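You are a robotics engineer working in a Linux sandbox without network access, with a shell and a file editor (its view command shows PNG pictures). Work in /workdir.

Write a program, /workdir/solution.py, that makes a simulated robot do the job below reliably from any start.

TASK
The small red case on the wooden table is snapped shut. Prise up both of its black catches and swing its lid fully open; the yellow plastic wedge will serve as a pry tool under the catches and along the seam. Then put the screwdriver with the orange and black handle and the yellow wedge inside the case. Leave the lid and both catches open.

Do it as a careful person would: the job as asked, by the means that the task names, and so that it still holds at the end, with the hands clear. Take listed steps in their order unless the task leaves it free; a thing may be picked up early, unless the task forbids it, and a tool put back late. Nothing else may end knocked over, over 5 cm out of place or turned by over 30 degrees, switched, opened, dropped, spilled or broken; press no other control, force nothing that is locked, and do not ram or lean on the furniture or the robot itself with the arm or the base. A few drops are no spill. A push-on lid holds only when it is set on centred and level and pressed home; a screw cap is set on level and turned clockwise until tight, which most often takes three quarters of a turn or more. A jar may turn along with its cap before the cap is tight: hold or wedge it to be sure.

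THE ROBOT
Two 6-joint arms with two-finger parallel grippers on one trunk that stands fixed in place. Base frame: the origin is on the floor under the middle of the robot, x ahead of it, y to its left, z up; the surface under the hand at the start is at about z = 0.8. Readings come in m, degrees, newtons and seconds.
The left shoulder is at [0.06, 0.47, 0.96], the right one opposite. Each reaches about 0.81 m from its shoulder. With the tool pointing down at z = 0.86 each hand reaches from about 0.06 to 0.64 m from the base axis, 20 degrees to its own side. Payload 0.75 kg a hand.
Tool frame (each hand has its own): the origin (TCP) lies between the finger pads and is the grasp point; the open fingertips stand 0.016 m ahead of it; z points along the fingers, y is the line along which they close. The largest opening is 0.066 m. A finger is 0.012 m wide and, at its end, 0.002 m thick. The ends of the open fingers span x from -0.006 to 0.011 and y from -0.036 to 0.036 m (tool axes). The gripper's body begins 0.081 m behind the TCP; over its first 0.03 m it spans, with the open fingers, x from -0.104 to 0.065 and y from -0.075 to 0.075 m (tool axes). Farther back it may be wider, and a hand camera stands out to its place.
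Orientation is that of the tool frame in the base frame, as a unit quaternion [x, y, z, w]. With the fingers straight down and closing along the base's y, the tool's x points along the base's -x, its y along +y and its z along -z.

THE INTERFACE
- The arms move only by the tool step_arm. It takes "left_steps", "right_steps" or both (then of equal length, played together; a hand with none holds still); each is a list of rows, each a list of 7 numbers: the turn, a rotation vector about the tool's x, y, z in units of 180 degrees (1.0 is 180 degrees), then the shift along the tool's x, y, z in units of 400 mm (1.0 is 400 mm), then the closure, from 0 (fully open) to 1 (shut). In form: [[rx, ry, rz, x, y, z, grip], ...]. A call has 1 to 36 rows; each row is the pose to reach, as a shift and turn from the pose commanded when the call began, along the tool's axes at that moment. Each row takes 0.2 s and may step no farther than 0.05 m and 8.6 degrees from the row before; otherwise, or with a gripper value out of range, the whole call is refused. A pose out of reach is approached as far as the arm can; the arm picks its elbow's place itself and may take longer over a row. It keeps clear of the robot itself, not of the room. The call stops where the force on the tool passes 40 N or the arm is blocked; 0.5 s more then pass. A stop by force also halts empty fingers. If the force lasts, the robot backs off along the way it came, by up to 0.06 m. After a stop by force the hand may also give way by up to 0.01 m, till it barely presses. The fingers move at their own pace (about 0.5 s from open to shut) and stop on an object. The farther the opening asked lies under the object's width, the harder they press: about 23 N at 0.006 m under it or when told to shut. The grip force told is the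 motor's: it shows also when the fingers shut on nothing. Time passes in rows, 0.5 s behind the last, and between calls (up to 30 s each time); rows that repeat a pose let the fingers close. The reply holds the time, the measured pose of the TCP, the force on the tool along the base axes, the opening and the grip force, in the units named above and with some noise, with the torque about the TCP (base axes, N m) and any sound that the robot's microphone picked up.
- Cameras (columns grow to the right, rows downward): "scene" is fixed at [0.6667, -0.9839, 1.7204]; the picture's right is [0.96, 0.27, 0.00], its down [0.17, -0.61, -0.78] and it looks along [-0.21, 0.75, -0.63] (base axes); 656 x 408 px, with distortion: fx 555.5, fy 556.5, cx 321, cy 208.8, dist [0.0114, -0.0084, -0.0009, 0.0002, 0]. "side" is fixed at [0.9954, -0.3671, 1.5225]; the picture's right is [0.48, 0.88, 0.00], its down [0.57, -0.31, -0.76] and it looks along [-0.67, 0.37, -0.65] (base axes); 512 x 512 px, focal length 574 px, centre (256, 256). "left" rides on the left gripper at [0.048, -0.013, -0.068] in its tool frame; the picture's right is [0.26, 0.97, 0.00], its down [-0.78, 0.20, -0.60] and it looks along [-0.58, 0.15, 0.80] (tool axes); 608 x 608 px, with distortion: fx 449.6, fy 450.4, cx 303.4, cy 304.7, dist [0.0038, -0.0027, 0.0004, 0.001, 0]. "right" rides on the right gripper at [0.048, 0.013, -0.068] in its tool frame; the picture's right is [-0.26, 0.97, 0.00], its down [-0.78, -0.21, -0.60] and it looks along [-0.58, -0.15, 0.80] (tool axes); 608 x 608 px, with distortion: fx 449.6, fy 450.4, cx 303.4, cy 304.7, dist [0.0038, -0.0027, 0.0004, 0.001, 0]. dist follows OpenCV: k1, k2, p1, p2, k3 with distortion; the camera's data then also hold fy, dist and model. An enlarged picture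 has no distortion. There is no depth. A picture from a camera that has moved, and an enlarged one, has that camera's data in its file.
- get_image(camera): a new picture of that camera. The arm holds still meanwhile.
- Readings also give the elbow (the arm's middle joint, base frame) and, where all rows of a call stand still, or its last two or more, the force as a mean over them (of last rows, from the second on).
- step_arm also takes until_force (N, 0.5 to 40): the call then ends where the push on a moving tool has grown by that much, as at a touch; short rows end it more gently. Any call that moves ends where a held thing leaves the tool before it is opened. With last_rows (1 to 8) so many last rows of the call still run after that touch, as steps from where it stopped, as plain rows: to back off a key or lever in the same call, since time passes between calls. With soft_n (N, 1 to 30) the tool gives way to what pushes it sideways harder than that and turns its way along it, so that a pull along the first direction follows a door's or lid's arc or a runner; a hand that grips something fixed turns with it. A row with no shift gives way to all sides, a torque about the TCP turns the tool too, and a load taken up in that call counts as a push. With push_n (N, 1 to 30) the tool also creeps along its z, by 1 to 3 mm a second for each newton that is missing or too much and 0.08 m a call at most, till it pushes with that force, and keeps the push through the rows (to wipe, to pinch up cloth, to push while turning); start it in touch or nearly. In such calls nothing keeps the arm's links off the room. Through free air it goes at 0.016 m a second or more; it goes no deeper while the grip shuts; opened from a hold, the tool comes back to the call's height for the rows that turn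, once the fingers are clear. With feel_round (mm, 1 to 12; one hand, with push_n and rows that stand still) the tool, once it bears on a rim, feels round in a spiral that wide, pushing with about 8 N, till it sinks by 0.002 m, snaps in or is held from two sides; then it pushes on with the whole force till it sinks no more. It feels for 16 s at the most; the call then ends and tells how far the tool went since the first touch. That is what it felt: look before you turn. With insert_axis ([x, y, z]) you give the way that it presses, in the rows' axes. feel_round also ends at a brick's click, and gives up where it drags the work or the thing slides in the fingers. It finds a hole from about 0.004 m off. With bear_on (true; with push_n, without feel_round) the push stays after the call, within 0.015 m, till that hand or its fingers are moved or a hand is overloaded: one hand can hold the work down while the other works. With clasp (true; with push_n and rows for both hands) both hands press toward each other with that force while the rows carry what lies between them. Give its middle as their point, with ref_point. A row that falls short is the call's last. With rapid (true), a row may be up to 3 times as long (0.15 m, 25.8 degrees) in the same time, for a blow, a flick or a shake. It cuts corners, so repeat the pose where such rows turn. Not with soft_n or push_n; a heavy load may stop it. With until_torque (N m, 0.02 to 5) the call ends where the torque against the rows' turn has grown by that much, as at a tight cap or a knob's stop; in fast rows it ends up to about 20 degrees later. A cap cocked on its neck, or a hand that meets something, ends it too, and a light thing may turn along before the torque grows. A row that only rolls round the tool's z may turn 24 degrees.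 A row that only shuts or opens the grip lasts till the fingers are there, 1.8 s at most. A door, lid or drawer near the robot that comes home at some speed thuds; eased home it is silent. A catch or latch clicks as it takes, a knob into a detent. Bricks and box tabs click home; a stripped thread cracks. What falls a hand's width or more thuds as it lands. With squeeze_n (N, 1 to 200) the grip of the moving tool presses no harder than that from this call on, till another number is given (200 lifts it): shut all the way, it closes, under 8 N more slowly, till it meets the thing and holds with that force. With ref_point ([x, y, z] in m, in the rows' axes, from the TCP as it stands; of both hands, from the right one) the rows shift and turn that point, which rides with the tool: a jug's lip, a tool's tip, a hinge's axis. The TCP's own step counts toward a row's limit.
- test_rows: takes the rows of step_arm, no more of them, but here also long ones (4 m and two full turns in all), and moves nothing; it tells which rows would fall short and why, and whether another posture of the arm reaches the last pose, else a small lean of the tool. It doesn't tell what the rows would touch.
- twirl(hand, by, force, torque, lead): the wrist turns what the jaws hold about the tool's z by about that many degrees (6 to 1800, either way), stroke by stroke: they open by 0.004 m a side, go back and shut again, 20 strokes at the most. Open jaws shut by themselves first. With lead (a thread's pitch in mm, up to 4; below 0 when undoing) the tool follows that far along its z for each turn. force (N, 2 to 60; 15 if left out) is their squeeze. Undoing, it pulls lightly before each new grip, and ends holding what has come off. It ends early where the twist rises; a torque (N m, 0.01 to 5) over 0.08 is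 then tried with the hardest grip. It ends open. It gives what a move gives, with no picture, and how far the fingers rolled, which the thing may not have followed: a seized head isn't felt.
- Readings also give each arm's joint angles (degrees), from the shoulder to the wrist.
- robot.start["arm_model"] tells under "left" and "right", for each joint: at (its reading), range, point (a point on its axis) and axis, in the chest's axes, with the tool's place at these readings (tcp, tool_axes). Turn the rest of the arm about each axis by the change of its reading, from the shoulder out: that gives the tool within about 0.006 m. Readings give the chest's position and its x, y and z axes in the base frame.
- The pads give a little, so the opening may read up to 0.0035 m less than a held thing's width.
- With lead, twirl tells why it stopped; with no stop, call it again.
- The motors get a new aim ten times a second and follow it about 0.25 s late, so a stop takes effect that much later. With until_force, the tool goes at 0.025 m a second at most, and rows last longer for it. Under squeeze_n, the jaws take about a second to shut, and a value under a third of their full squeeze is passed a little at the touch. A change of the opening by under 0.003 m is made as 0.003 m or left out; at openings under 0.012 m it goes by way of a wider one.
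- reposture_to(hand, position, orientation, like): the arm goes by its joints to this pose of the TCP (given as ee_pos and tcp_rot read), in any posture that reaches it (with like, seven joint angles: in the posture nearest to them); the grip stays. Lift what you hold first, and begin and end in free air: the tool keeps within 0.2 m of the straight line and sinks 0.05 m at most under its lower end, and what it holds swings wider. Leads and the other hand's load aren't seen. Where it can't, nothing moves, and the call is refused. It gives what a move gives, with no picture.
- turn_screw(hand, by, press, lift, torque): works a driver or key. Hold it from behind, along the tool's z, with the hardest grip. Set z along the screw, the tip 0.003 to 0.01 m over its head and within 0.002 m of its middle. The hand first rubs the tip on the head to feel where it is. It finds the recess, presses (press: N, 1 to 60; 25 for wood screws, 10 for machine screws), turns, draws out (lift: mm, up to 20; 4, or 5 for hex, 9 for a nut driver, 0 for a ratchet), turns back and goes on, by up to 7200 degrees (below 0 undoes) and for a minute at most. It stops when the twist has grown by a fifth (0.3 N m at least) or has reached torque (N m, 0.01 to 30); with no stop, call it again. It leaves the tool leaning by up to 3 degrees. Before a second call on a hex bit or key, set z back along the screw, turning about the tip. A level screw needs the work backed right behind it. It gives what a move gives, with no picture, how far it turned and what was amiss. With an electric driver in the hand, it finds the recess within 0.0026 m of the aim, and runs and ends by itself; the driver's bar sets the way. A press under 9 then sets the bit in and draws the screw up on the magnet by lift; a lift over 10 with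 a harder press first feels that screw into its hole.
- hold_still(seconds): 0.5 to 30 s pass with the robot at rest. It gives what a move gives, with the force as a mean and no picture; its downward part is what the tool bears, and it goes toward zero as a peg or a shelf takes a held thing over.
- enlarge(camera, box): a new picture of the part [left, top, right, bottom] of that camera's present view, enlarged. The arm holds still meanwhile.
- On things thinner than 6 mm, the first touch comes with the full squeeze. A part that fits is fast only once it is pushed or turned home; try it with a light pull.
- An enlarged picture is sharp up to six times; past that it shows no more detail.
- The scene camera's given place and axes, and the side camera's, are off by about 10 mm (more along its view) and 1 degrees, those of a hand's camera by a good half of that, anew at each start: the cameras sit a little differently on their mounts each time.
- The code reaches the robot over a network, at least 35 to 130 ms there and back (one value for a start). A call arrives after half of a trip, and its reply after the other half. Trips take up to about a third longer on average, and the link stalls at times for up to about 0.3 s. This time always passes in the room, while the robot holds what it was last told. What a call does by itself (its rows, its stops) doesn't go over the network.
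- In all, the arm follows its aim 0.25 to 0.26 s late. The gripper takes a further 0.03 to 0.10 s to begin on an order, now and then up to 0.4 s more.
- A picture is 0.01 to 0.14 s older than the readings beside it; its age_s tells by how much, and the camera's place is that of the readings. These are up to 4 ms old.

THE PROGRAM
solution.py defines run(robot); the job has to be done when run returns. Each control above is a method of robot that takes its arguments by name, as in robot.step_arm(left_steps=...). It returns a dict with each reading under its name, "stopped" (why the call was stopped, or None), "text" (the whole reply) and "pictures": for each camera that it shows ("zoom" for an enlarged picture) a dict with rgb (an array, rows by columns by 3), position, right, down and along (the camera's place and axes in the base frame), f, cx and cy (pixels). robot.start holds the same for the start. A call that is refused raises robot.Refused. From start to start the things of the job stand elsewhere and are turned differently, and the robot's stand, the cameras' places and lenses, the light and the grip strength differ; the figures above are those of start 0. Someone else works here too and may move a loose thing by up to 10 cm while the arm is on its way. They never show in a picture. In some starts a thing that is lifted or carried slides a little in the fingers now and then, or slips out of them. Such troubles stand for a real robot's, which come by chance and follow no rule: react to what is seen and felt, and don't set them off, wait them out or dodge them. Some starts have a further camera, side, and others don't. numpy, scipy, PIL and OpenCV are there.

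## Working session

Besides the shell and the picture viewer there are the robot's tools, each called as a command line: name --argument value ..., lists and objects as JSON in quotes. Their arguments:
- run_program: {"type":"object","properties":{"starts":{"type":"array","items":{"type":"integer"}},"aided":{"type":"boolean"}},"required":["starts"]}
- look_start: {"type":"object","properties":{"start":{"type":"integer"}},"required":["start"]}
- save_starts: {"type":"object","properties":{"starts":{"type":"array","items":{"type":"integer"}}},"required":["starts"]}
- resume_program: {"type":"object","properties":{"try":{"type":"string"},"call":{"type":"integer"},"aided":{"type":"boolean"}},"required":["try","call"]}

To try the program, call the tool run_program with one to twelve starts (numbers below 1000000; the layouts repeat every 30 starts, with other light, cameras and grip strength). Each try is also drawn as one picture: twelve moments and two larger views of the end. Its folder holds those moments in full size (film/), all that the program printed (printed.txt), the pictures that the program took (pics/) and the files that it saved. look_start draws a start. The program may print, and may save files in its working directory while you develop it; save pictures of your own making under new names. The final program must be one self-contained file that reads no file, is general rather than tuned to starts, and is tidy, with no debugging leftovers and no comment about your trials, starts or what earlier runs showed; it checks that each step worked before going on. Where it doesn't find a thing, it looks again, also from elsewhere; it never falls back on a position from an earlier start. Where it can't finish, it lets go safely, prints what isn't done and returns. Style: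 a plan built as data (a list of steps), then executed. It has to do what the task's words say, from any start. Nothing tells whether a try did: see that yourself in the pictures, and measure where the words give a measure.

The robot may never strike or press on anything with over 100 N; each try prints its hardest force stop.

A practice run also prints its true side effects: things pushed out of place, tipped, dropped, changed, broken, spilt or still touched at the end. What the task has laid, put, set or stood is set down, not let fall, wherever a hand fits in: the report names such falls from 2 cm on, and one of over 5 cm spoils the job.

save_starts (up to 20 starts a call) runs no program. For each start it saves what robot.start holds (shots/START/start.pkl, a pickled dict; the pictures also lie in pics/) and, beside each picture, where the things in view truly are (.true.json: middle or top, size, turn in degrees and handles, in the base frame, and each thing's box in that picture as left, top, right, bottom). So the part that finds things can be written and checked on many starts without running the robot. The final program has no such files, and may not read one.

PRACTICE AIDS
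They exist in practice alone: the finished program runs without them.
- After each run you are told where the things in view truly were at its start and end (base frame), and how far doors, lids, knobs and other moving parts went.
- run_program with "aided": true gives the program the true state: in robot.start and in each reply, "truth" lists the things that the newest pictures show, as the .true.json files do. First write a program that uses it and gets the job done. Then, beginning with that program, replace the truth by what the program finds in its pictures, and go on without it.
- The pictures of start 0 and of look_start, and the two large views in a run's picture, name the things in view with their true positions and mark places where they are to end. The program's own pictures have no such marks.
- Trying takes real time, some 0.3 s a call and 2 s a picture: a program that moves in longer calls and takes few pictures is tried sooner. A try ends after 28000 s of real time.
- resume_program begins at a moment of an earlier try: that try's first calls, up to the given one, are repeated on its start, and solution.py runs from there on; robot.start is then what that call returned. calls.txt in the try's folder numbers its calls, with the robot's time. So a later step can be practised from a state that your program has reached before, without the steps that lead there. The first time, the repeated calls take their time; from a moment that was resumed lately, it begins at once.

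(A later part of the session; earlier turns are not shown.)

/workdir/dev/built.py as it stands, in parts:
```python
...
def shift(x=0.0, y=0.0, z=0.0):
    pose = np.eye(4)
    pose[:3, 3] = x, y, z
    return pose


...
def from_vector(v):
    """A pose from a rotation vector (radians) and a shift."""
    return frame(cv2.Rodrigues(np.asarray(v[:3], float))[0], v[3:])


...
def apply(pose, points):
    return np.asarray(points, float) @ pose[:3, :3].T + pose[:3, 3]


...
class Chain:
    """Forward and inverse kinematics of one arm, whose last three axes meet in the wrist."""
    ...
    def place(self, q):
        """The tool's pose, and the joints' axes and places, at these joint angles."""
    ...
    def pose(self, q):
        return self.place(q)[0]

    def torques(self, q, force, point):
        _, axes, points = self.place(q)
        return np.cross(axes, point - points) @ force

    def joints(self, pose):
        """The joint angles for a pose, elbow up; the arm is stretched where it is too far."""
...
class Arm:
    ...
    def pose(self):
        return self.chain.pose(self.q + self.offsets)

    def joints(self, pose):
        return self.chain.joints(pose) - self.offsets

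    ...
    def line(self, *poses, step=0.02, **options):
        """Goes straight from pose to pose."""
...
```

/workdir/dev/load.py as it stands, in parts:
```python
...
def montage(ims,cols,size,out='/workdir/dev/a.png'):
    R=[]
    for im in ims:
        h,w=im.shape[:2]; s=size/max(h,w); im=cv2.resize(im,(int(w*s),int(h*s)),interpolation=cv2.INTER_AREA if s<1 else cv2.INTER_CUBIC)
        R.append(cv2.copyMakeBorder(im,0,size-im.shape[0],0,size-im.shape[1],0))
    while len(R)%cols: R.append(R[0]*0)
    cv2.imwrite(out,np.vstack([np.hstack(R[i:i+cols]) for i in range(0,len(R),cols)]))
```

```bash
cd /workdir; cut -c1-200 runs/012_start6/out.txt | sed 's/L-0.0 R-0.0 lid-0.0 case.*//'
```

```text
== step 4 exp at call 47, real 0s
  [48] t98 r n17 to [ 0.36 -0.47  1.09] err [-1.6 -3.6 -2.9] dq [-1.2 -0.2  0.8  0.7 -0.3 -0.8] F [ 4.  1. -7.] op20.9 
time: 99.0
left_ee_pos: [0.4004, 0.2523, 0.9999]
left_tcp_rot: [0.001, 0.996, -0.042, 0.073]
left_wrist_force: [1.0, -0.6, 7.2]
left_moment: [0.27, 0.3, -0.04]
left_opening: 0.0661
left_gripper_force: 0.1
left_joint angles: [32.8, 3.3, 0.0, 98.2, -0.5, 69.0, 32.8]
left_elbow: [0.1241, 0.4289, 1.2558
True None [ 49.   2.  86. -19.  90.  14.] [ 0.2  -1.77 -0.74 -0.41  0.12  0.02] [ 0.68  0.64 -8.52] [-0.4, -0.16, -0.07]
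True None [52. 48. 23. 22. 99. 56.] [ 0.14 -1.49  1.08  0.33 -0.65 -0.25] [-15.85  20.43  -8.12] [-0.24, -0.26, 0.15]
True None [47. 28. 47. -5. 87. 23.] [-0.17 -2.63  0.12 -0.08 -0.35 -0.17] [ 19.3  -21.82  10.17] [0.26, 0.38, 0.08]
True None [ 53.  18.  71.   6.  89. -25.] [ 0.02 -2.57  0.47  0.42 -0.03 -0.43] [ 12.52 -16.     2.85] [-0.26, -0.27, 0.08]
True None [31. 45. 26. 19. 59. 43.] [-0.18 -0.96  0.12  0.22 -0.7  -0.13] [-23.24  13.7   -8.04] [0.07, 0.19, -0.09]
True None [ 53.   6.  98. -26.  57.   3.] [-0.1  -1.98 -0.27  0.16 -0.02 -0.54] [ 10.54 -12.96   1.49] [0.13, 0.2, 0.19]
True None [ 54.  29.  50. -19.  77. -20.] [ 0.03 -0.25 -1.05  0.18 -0.05 -0.37] [-11.42  17.49  -8.54] [-0.23, -0.1, -0.05]
True None [ 18.   4.  98.   8.  65. -24.] [-0.28 -1.72 -0.44  0.33 -0.08 -0.14] [15.01 -6.05  2.43] [0.19, 0.37, -0.04]
True None [42. 16. 85. -2. 66. 39.] [ 0.16 -0.17 -0.73  0.06 -0.1   0.06] [-11.81  11.66  -4.89] [-0.3, -0.18, -0.03]
True None [41. 46. 28. 20. 57. -7.] [-0.07  0.1  -2.14  0.02  0.23  0.1 ] [-21.59  17.84  -7.2 ] [0.36, 0.21, -0.07]
True None [ 29.  21.  70. -23.  58. -40.] [-0.09 -2.44 -0.1  -0.31 -0.09 -0.33] [ 19.02 -11.57   3.52] [-0.07, 0.11, 0.08]
True None [45. 43. 34. 12. 87. 58.] [ 0.24 -0.33 -0.96  0.12  0.15  0.04] [-21.4   21.23  -9.89] [-0.21, -0.38, 0.05]
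True None [ 45.  22.  74. -22.  81. -12.] [ 0.24 -2.15 -0.34 -0.21  0.27  0.12] [ 12.19 -11.6    1.08] [-0.05, -0.01, -0.01]
True None [ 20.  16.  85.  24.  54. -16.] [-0.08 -2.09 -0.28  0.34 -0.3  -0.18] [17.49 -6.8   1.79] [0.18, 0.34, -0.14]
True None [ 48.  29.  64. -15.  35. -38.] [ 0.05 -0.49 -0.71  0.11 -0.33 -0.43] [-12.97  15.07  -3.21] [0.24, 0.37, 0.09]
True None [ 36.  11.  90. -20.  70.  14.] [-0.2  -2.08  0.04 -0.25  0.13  0.29] [ 13.54 -10.29  -0.01] [-0.28, -0.19, -0.12]
True None [42. 38. 32.  7. 59. 21.] [ 0.02 -0.58 -0.77  0.5  -0.35 -0.13] [-19.64  18.1  -10.05] [0.36, 0.22, -0.05]
True None [ 35.  41.  41. -25.  69. -21.] [-0.22  0.21 -1.34 -0.19  0.54 -0.49] [ 3.4  -2.82  5.06] [-0.25, -0.14, -0.07]
True None [ 37.  19.  77.   6.  54. -10.] [ 0.19 -2.59  0.13  0.03 -0.3   0.44] [ 17.43 -12.36   2.94] [0.34, 0.28, -0.05]
True None [ 32.  42.  29.  23.  96. -14.] [-0.07 -0.28 -0.89 -0.    0.18 -0.1 ] [-24.85  14.69 -11.36] [-0.18, -0.39, 0.21]
True None [ 50.  16.  67.   6.  81. -25.] [ 0.32 -2.49  0.36 -0.18 -0.54  0.08] [ 14.77 -16.19   7.8 ] [0.25, 0.32, -0.01]
True None [ 27.  12.  79. -14.  90. -13.] [-0.21 -2.14  0.23 -0.15 -0.11  0.29] [15.74 -8.76  2.87] [-0.28, -0.27, -0.15]
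True None [52. 21. 56.  7. 76. 26.] [ 0.17 -0.04 -1.19  0.13 -0.12  0.15] [-11.65  15.66  -8.78] [0.37, 0.19, -0.03]
True None [45.  8. 83. -9. 94. 35.] [-0.23 -2.02  0.34 -0.24  0.02  0.12] [ 11.61 -12.77   3.49] [-0.15, -0.03, -0.05]
True None [ 26.  47.  24. -19.  47.  33.] [-0.02 -1.02  0.25 -0.61 -1.14  0.37] [-22.94  11.57  -6.88] [0.02, 0.43, 0.07]
True None [ 28.  19.  65.  -2.  88. -23.] [ 0.11 -2.24 -0.1   0.11  0.08  0.  ] [12.94 -6.38  0.96] [-0.12, -0.41, 0.0]
  [76] t201 l n13 to [0.42 0.1  0.98] err [ 2.   2.9 -5.6] dq [-0.2  0.6  0.1 -0.5  0.1 -0. ] F [-16.  17.  -6.] op66.1 
  [82] t206 l n13 to [0.42 0.1  0.98] err [ 1.7 -1.4 -4.8] dq [-0.   0.6 -0.   0.  -0.5 -0.1] F [ 6. -5. -2.] op66.1 
== end 5 at call 87, real 186s
```

```bash
cd /workdir; cat > dev/t9.py <<'E'
from load import *
from scipy.optimize import least_squares
D,Z_=pickle.load(open('runs/012_start6/D.pkl','rb')); C=Chain(pickle.load(open('shots/6/start.pkl','rb')),'left'); D=D[1:]
def model(x,d,L):
    E=shift(.4,.2,1)@from_vector(x[:6]/100)@shift(-.4,-.2,-1); lag=C.joints(E@C.pose(d['qc']))-d['q']
    T,ax,pt=C.place(d['q']); p=apply(T,[0,0,-L]); J=np.r_[np.cross(ax,p-pt).T,ax.T]
    return lag,J
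for L in(0.,.2):
  def res(x):
    R=[]
    for d in D:
        lag,J=model(x,d,L); tau=J.T@np.r_[d['F'],d['m']]; R.append(lag+tau/x[6:12])
    return np.array(R)
  s=least_squares(lambda x:res(x).ravel(),np.r_[np.zeros(6),2.5,2.8,5,1,1,1],loss='soft_l1',f_scale=.1); print(L,s.x.round(2),res(s.x).std(0))
x=s.x
for d in D:
    lag,J=model(x,d,.2); print(d['q'].round(),lag.round(2),(J.T@np.r_[d['F'],d['m']]).round(2),round(norm(d['F'])))
E
python dev/t9.py
```

```text
0.0 [       1.61        1.89       -0.04        0.01        0.01       -0.99       31.92 13658833.09       16.56        2.17       81.75        0.24] [0.15  0.927 0.689 0.414 0.381 0.28 ]
0.2 [ 1.09  1.35 -0.06  0.03 -0.03 -0.71  4.48  2.66  4.82  0.85  2.24  0.25] [0.134 0.392 0.595 0.328 0.297 0.242]
[ 49.   3.  87. -19.  90.  14.] [ 0.07 -0.83 -0.79 -0.23  0.13 -0.17] [-0.28  2.8   2.15  0.14 -0.41  0.07] 9
[52. 50. 22. 21. 99. 56.] [ 0.05 -0.59  1.12  0.57 -0.6  -0.28] [-0.22 -2.07 -0.42 -0.1  -0.38  0.  ] 27
[48. 31. 47. -5. 88. 23.] [-0.25 -1.68  0.07  0.1  -0.29 -0.25] [ 0.17  3.86 -0.7   0.09  0.46  0.06] 31
[ 53.  21.  70.   5.  89. -25.] [-0.11 -1.66  0.45  0.67  0.05 -0.59] [-0.3   3.44 -1.35 -0.06 -0.37  0.05] 21
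[31. 46. 26. 19. 60. 43.] [-0.11  0.01  0.05  0.07 -0.62 -0.11] [ 0.32 -2.33  0.01  0.06  0.21  0.03] 28
[ 53.   8.  98. -27.  57.   4.] [-0.22 -1.08 -0.28  0.49 -0.04 -0.8 ] [-0.41  3.02 -1.64  0.13  0.27  0.11] 17
[ 54.  30.  51. -19.  77. -20.] [-0.1   0.67 -1.07  0.49 -0.03 -0.51] [-0.45 -1.82  1.29  0.06 -0.25  0.05] 23
[ 18.   5.  99.   8.  65. -24.] [-0.07 -0.83 -0.48 -0.1  -0.04  0.15] [ 0.44  3.05 -1.47 -0.07  0.41 -0.  ] 16
[42. 16. 85. -2. 66. 39.] [ 0.14  0.76 -0.73  0.13 -0.04 -0.01] [-0.33 -1.74  2.08  0.1  -0.34  0.01] 17
[41. 46. 30. 20. 56. -8.] [-0.07  1.05 -2.17  0.07  0.29  0.1 ] [ 0.52 -2.47  0.37 -0.11  0.4  -0.03] 29
[ 30.  23.  70. -23.  59. -40.] [ 0.01 -1.49 -0.14 -0.49 -0.01 -0.29] [ 0.24  3.65 -1.34  0.12  0.09  0.1 ] 23
[45. 43. 35. 12. 87. 58.] [ 0.2   0.6  -0.96  0.23  0.2   0.  ] [-0.12 -2.33  0.61 -0.12 -0.42 -0.07] 32
[ 45.  24.  74. -22.  81. -12.] [ 0.2  -1.21 -0.35 -0.1   0.29  0.02] [-0.17  2.93 -1.08  0.03 -0.04  0.01] 17
[ 21.  18.  85.  24.  54. -16.] [ 0.07 -1.19 -0.31 -0.08 -0.31  0.05] [ 0.25  3.35 -1.4  -0.08  0.4  -0.02] 19
[ 48.  30.  65. -15.  35. -38.] [-0.    0.43 -0.7   0.4  -0.3  -0.61] [-0.35 -2.11  1.84  0.12  0.43  0.08] 20
[ 36.  13.  90. -20.  70.  13.] [-0.17 -1.14  0.02 -0.3   0.19  0.27] [ 0.23  3.2  -1.53  0.08 -0.35  0.  ] 17
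[42. 39. 32.  7. 59. 22.] [ 0.    0.39 -0.83  0.58 -0.26 -0.15] [-0.15 -2.27  0.65 -0.1   0.41 -0.08] 29
[ 35.  41.  42. -25.  68. -20.] [-0.18  1.16 -1.35 -0.24  0.59 -0.52] [ 0.25 -1.99 -1.6   0.13 -0.26  0.11] 7
[ 37.  22.  77.   5.  54. -10.] [ 0.21 -1.65  0.12  0.   -0.24  0.43] [-0.25  3.56 -1.41 -0.11  0.43 -0.06] 22
[ 32.  42.  30.  23.  96. -14.] [-0.    0.7  -0.98 -0.12  0.26 -0.07] [ 0.21 -2.22  0.21 -0.12 -0.47  0.02] 31
[ 49.  18.  66.   6.  81. -25.] [ 0.2  -1.55  0.32  0.04 -0.46 -0.05] [-0.29  3.34 -1.31  0.08  0.4   0.05] 23
[ 27.  14.  79. -14.  90. -13.] [-0.08 -1.19  0.19 -0.35 -0.01  0.38] [ 0.37  3.14 -1.48  0.12 -0.39 -0.06] 18
[52. 21. 57.  7. 77. 26.] [ 0.03  0.89 -1.24  0.41 -0.03  0.03] [-0.2  -1.86  1.77 -0.07  0.41 -0.02] 21
[45. 10. 82. -8. 94. 35.] [-0.3  -1.08  0.3  -0.15  0.07  0.  ] [ 0.36  3.12 -1.4   0.08 -0.13 -0.04] 18
[ 26.  48.  24. -18.  48.  33.] [ 0.1  -0.05  0.15 -0.82 -1.05  0.33] [-0.27 -2.27 -0.04  0.14  0.41  0.08] 27
[ 28.  21.  66.  -2.  87. -23.] [ 0.24 -1.29 -0.15 -0.1   0.16  0.08] [-0.15  3.12 -0.45 -0.08 -0.42  0.  ] 14
```

```bash
cd /workdir; cat > dev/t9.py <<'E'
from load import *
D,Z_=pickle.load(open('runs/012_start6/D.pkl','rb')); C=Chain(pickle.load(open('shots/6/start.pkl','rb')),'left')
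Kk=np.array([2.5,2.8,4.5,1,1.8,.4])
for d in D:
    T,ax,pt=C.place(d['q']); p=apply(T,[0,0,-.2]); J=np.r_[np.cross(ax,p-pt).T,ax.T]; tau=J.T@np.r_[d['F'],d['m']]
    A=C.pose(d['q']-tau/Kk); Bq=C.pose(d['qc']); r=Rotation.from_matrix(A[:3,:3]@Bq[:3,:3].T).as_rotvec()
    print(d['q'].round(),Bq[:3,3].round(2),'aim_tau-aim_tracked',((A-Bq)[:3,3]*1000).round(1),np.degrees(r).round(2),' meas-tracked',((T-Bq)[:3,3]*1000).round(1))
E
python dev/t9.py
```

```text
[33.  3. 98. -0. 69. 33.] [0.4  0.25 1.  ] aim_tau-aim_tracked [-0.2  2.5 -7.3] [0.59 1.07 0.04]  meas-tracked [ 0.4  2.3 -0.1]
[ 49.   3.  87. -19.  90.  14.] [0.35 0.23 1.08] aim_tau-aim_tracked [-0.1 -0.4 -6.8] [ 0.73  0.99 -0.05]  meas-tracked [  0.8  -1.  -16. ]
[52. 50. 22. 21. 99. 56.] [ 0.36 -0.03  1.03] aim_tau-aim_tracked [  1.7   0.1 -17.9] [1.85 1.09 0.04]  meas-tracked [  2.9   0.5 -10. ]
[48. 31. 47. -5. 88. 23.] [0.44 0.08 1.08] aim_tau-aim_tracked [  0.8  -2.2 -12.2] [ 1.02  0.94 -0.08]  meas-tracked [  1.5  -4.3 -24.7]
[ 53.  21.  70.   5.  89. -25.] [0.32 0.09 1.03] aim_tau-aim_tracked [  1.1  -0.8 -10. ] [1.37 0.58 0.2 ]  meas-tracked [  3.9  -2.5 -18.3]
[31. 46. 26. 19. 60. 43.] [0.62 0.06 1.1 ] aim_tau-aim_tracked [  2.4  -1.7 -22.4] [ 1.41  1.77 -0.11]  meas-tracked [ -0.5  -2.  -12.6]
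[ 53.   8.  98. -27.  57.   4.] [0.39 0.16 1.  ] aim_tau-aim_tracked [ -1.9   0.2 -10.6] [ 1.15  0.66 -0.16]  meas-tracked [ -0.2  -0.4 -17.2]
[ 54.  30.  51. -19.  77. -20.] [0.45 0.04 1.07] aim_tau-aim_tracked [ -0.8   0.  -13.8] [1.51 0.91 0.16]  meas-tracked [-0.4  2.2 -9.1]
[ 18.   5.  99.   8.  65. -24.] [0.45 0.32 1.  ] aim_tau-aim_tracked [-2.5  0.9 -9.1] [ 0.6   1.14 -0.  ]  meas-tracked [ -1.7  -0.5 -15.3]
[42. 16. 85. -2. 66. 39.] [0.42 0.15 0.98] aim_tau-aim_tracked [-0.9  1.8 -8.5] [ 1.03  0.88 -0.07]  meas-tracked [-1.6  3.4 -5.9]
[41. 46. 30. 20. 56. -8.] [ 0.54 -0.03  1.09] aim_tau-aim_tracked [  2.1   0.5 -24. ] [1.51 1.88 0.24]  meas-tracked [ -1.4   0.4 -14.6]
[ 30.  23.  70. -23.  59. -40.] [0.59 0.25 1.06] aim_tau-aim_tracked [  0.2  -0.6 -14.3] [0.56 1.46 0.1 ]  meas-tracked [  1.9  -3.  -25.3]
[45. 43. 35. 12. 87. 58.] [0.45 0.02 1.02] aim_tau-aim_tracked [  0.7   2.  -17.1] [1.45 1.52 0.3 ]  meas-tracked [ 1.2  2.7 -9.2]
[ 45.  24.  74. -22.  81. -12.] [0.45 0.18 1.  ] aim_tau-aim_tracked [ -0.1   1.2 -12.5] [ 0.93  1.2  -0.03]  meas-tracked [  1.2   0.6 -20. ]
[ 21.  18.  85.  24.  54. -16.] [0.53 0.23 1.01] aim_tau-aim_tracked [ -1.5   1.4 -12.4] [0.71 1.47 0.12]  meas-tracked [ -0.8   0.2 -21.6]
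[ 48.  30.  65. -15.  35. -38.] [0.52 0.   1.06] aim_tau-aim_tracked [  0.3  -1.1 -16.7] [1.21 1.04 0.06]  meas-tracked [ -0.4   1.9 -12.1]
[ 36.  13.  90. -20.  70.  13.] [0.45 0.26 0.99] aim_tau-aim_tracked [-1.6 -0.5 -9.1] [ 0.72  1.2  -0.32]  meas-tracked [ -0.   -2.9 -16. ]
[42. 39. 32.  7. 59. 22.] [0.54 0.01 1.14] aim_tau-aim_tracked [  3.2  -1.9 -21.5] [1.55 1.53 0.29]  meas-tracked [  1.7   0.8 -13.8]
[ 35.  41.  42. -25.  68. -20.] [0.62 0.17 1.03] aim_tau-aim_tracked [ -2.3  -0.5 -16.5] [ 0.89  1.5  -0.12]  meas-tracked [-2.7 -2.1 -6.2]
[ 37.  22.  77.   5.  54. -10.] [0.49 0.12 1.02] aim_tau-aim_tracked [  0.7   0.3 -14.1] [ 0.98  1.19 -0.16]  meas-tracked [  2.5   0.5 -24.7]
[ 32.  42.  30.  23.  96. -14.] [0.5  0.1  1.06] aim_tau-aim_tracked [ -0.1  -0.2 -15.3] [ 0.98  1.77 -0.  ]  meas-tracked [-0.7 -0.4 -7.7]
[ 49.  18.  66.   6.  81. -25.] [0.36 0.08 1.08] aim_tau-aim_tracked [  2.2  -0.5 -11. ] [ 1.13  1.02 -0.03]  meas-tracked [  4.3  -1.8 -19.8]
[ 27.  14.  79. -14.  90. -13.] [0.45 0.32 1.04] aim_tau-aim_tracked [-0.3 -0.5 -7.8] [ 0.63  1.31 -0.12]  meas-tracked [  2.2  -3.4 -14.4]
[52. 21. 57.  7. 77. 26.] [0.38 0.03 1.11] aim_tau-aim_tracked [  1.2   0.2 -11.9] [1.15 0.77 0.02]  meas-tracked [ 0.1  3.3 -8.5]
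[45. 10. 82. -8. 94. 35.] [0.35 0.22 1.05] aim_tau-aim_tracked [ 0.1 -1.7 -6.1] [ 0.55  0.78 -0.09]  meas-tracked [  1.3  -4.7 -12.1]
[ 26.  48.  24. -18.  48.  33.] [0.73 0.2  1.13] aim_tau-aim_tracked [  2.5  -3.4 -24.1] [ 1.1   2.35 -0.25]  meas-tracked [  0.6  -1.2 -14.6]
[ 28.  21.  66.  -2.  87. -23.] [0.49 0.25 1.06] aim_tau-aim_tracked [  0.8   0.1 -10.6] [0.7  1.29 0.04]  meas-tracked [  3.6  -0.4 -19.3]
```

```bash
cd /workdir; cat > dev/t9.py <<'E'
from load import *
D,Z_=pickle.load(open('runs/012_start6/D.pkl','rb')); C=Chain(pickle.load(open('shots/6/start.pkl','rb')),'left')
R=[]
for d0,d in zip(D,D[1:]):
    T,ax,pt=C.place(d['q']); p=apply(T,[0,0,-.2]); J=np.r_[np.cross(ax,p-pt).T,ax.T]; tau=J.T@np.r_[d['F'],d['m']]
    g=[C.torques(d['q'],Z,x) for x in(pt[2],pt[4],apply(T,[0,0,-.1]),apply(T,[-.03,0,-.1]))]
    R.append((d['qc']-d['q'],np.sign(d['qc']-d0['qc'])*(np.abs(d['qc']-d0['qc'])>2.9),tau,*g,d['q']))
lag,s,tau,ge,gw,gh,gx,q=np.swapaxes(R,0,1)
def reg(name,y,ok,**f):
    A=np.array(list(f.values())).T[ok]; c=np.linalg.lstsq(A,y[ok],rcond=None)[0]; print(name,dict(zip(f,c.round(2))),'rms',(y[ok]-A@c).std().round(3),ok.sum())
one=np.ones(len(s))
for j in range(6):
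    ok=s[:,j]!=0; a=lambda x:x[:,j]
    reg(f'j{j}',a(lag),ok,s=a(s),one=one)
    if j:
        reg(f'j{j}',a(lag),ok,s=a(s),gh=a(gh),one=one); reg(f'j{j}',a(lag),ok,s=a(s),gh=a(gh),sg=a(s)*np.abs(a(gh)))
    if j==1: reg(f'j{j}',a(lag),ok,s=a(s),gh=a(gh),ge=a(ge),gw=a(gw),sg=a(s)*np.abs(a(gh)))
    if j==2: reg(f'j{j}',a(lag),ok,s=a(s),gh=a(gh),gw=a(gw),sg=a(s)*np.abs(a(gh)))
    if j>2: reg(f'j{j}',a(lag),ok,s=a(s),gh=a(gh),gx=a(gx)-a(gh))
    reg(f'   tau j{j}',a(lag),q[:,2]>44,tau=a(tau),gh=a(gh),**(dict(ge=a(ge)) if j==1 else {}))
E
python dev/t9.py | sed 's/np.float64//g'
```

```text
j0 {'s': (0.14), 'one': (-0.02)} rms 0.102 20
   tau j0 {'tau': (-0.44), 'gh': (0.0)} rms 0.116 18
j1 {'s': (0.87), 'one': (-1.37)} rms 0.367 24
j1 {'s': (1.1), 'gh': (4.41), 'one': (0.89)} rms 0.306 24
j1 {'s': (0.65), 'gh': (2.76), 'sg': (0.71)} rms 0.314 24
j1 {'s': (0.79), 'gh': (-0.12), 'ge': (6.06), 'gw': (0.71), 'sg': (0.66)} rms 0.279 24
   tau j1 {'tau': (-0.42), 'gh': (0.74), 'ge': (3.64)} rms 0.125 18
j2 {'s': (0.28), 'one': (-0.36)} rms 0.62 26
j2 {'s': (0.21), 'gh': (7.0), 'one': (1.92)} rms 0.598 26
j2 {'s': (0.72), 'gh': (1.19), 'sg': (-1.38)} rms 0.612 26
j2 {'s': (1.12), 'gh': (6.11), 'gw': (-5.45), 'sg': (-2.81)} rms 0.602 26
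   tau j2 {'tau': (-0.26), 'gh': (1.09)} rms 0.282 18
j3 {'s': (0.19), 'one': (0.02)} rms 0.181 26
j3 {'s': (0.17), 'gh': (1.02), 'one': (0.02)} rms 0.18 26
j3 {'s': (0.17), 'gh': (0.43), 'sg': (0.71)} rms 0.18 26
j3 {'s': (0.18), 'gh': (1.17), 'gx': (1.42)} rms 0.179 26
   tau j3 {'tau': (-0.94), 'gh': (2.55)} rms 0.18 18
j4 {'s': (0.17), 'one': (-0.13)} rms 0.331 22
j4 {'s': (0.11), 'gh': (3.66), 'one': (-0.02)} rms 0.321 22
j4 {'s': (-0.07), 'gh': (0.49), 'sg': (7.23)} rms 0.295 22
j4 {'s': (0.1), 'gh': (4.54), 'gx': (-1.02)} rms 0.32 22
   tau j4 {'tau': (-0.24), 'gh': (3.48)} rms 0.14 18
j5 {'s': (0.14), 'one': (-0.05)} rms 0.215 25
j5 {'s': (0.14), 'gh': (-634.55), 'one': (-0.05)} rms 0.215 25
j5 {'s': (0.08), 'gh': (3658.42), 'sg': (9561.55)} rms 0.211 25
j5 {'s': (0.14), 'gh': (-39202.51), 'gx': (40.97)} rms 0.217 25
   tau j5 {'tau': (-4.69), 'gh': (4811.54)} rms 0.165 18
```

```bash
cd /workdir; cat > dev/t10.py <<'E'
from load import *
D,Zs=pickle.load(open('runs/012_start6/D.pkl','rb')); ims=[]
for rgb,K,T,tool,pts in Zs:
    im=np.clip((rgb[:,:,::-1]/255.)**.6*255,0,255).astype(np.uint8).copy(); s=800/im.shape[1]; im=cv2.resize(im,None,fx=s,fy=s)
    px=lambda P:(lambda Q:(Q[:,:2]/Q[:,2:]*s).round().astype(int))(apply(inv(T)@tool,P)@K.T)
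    for xs,ys,zs,col in(((-.104,.065),(-.075,.075),(-.111,-.081),(0,255,0)),):
        c=np.array(list(product(xs,ys,zs))); u=px(c)
        for i in range(8):
            for b in(1,2,4):
                if i<i^b: cv2.line(im,tuple(u[i]),tuple(u[i^b]),col,1)
    u=px(np.array([[0,0,0],[0,0,-.2],[.048,-.013,-.068],[0,.033,.016],[0,-.033,.016]]))
    cv2.line(im,tuple(u[0]),tuple(u[1]),(0,0,255),1)
    for v in u: cv2.circle(im,tuple(v),4,(0,255,255),-1)
    ims.append(im)
montage(ims,2,700)
E
python dev/t10.py
```

```text
(no output)
```

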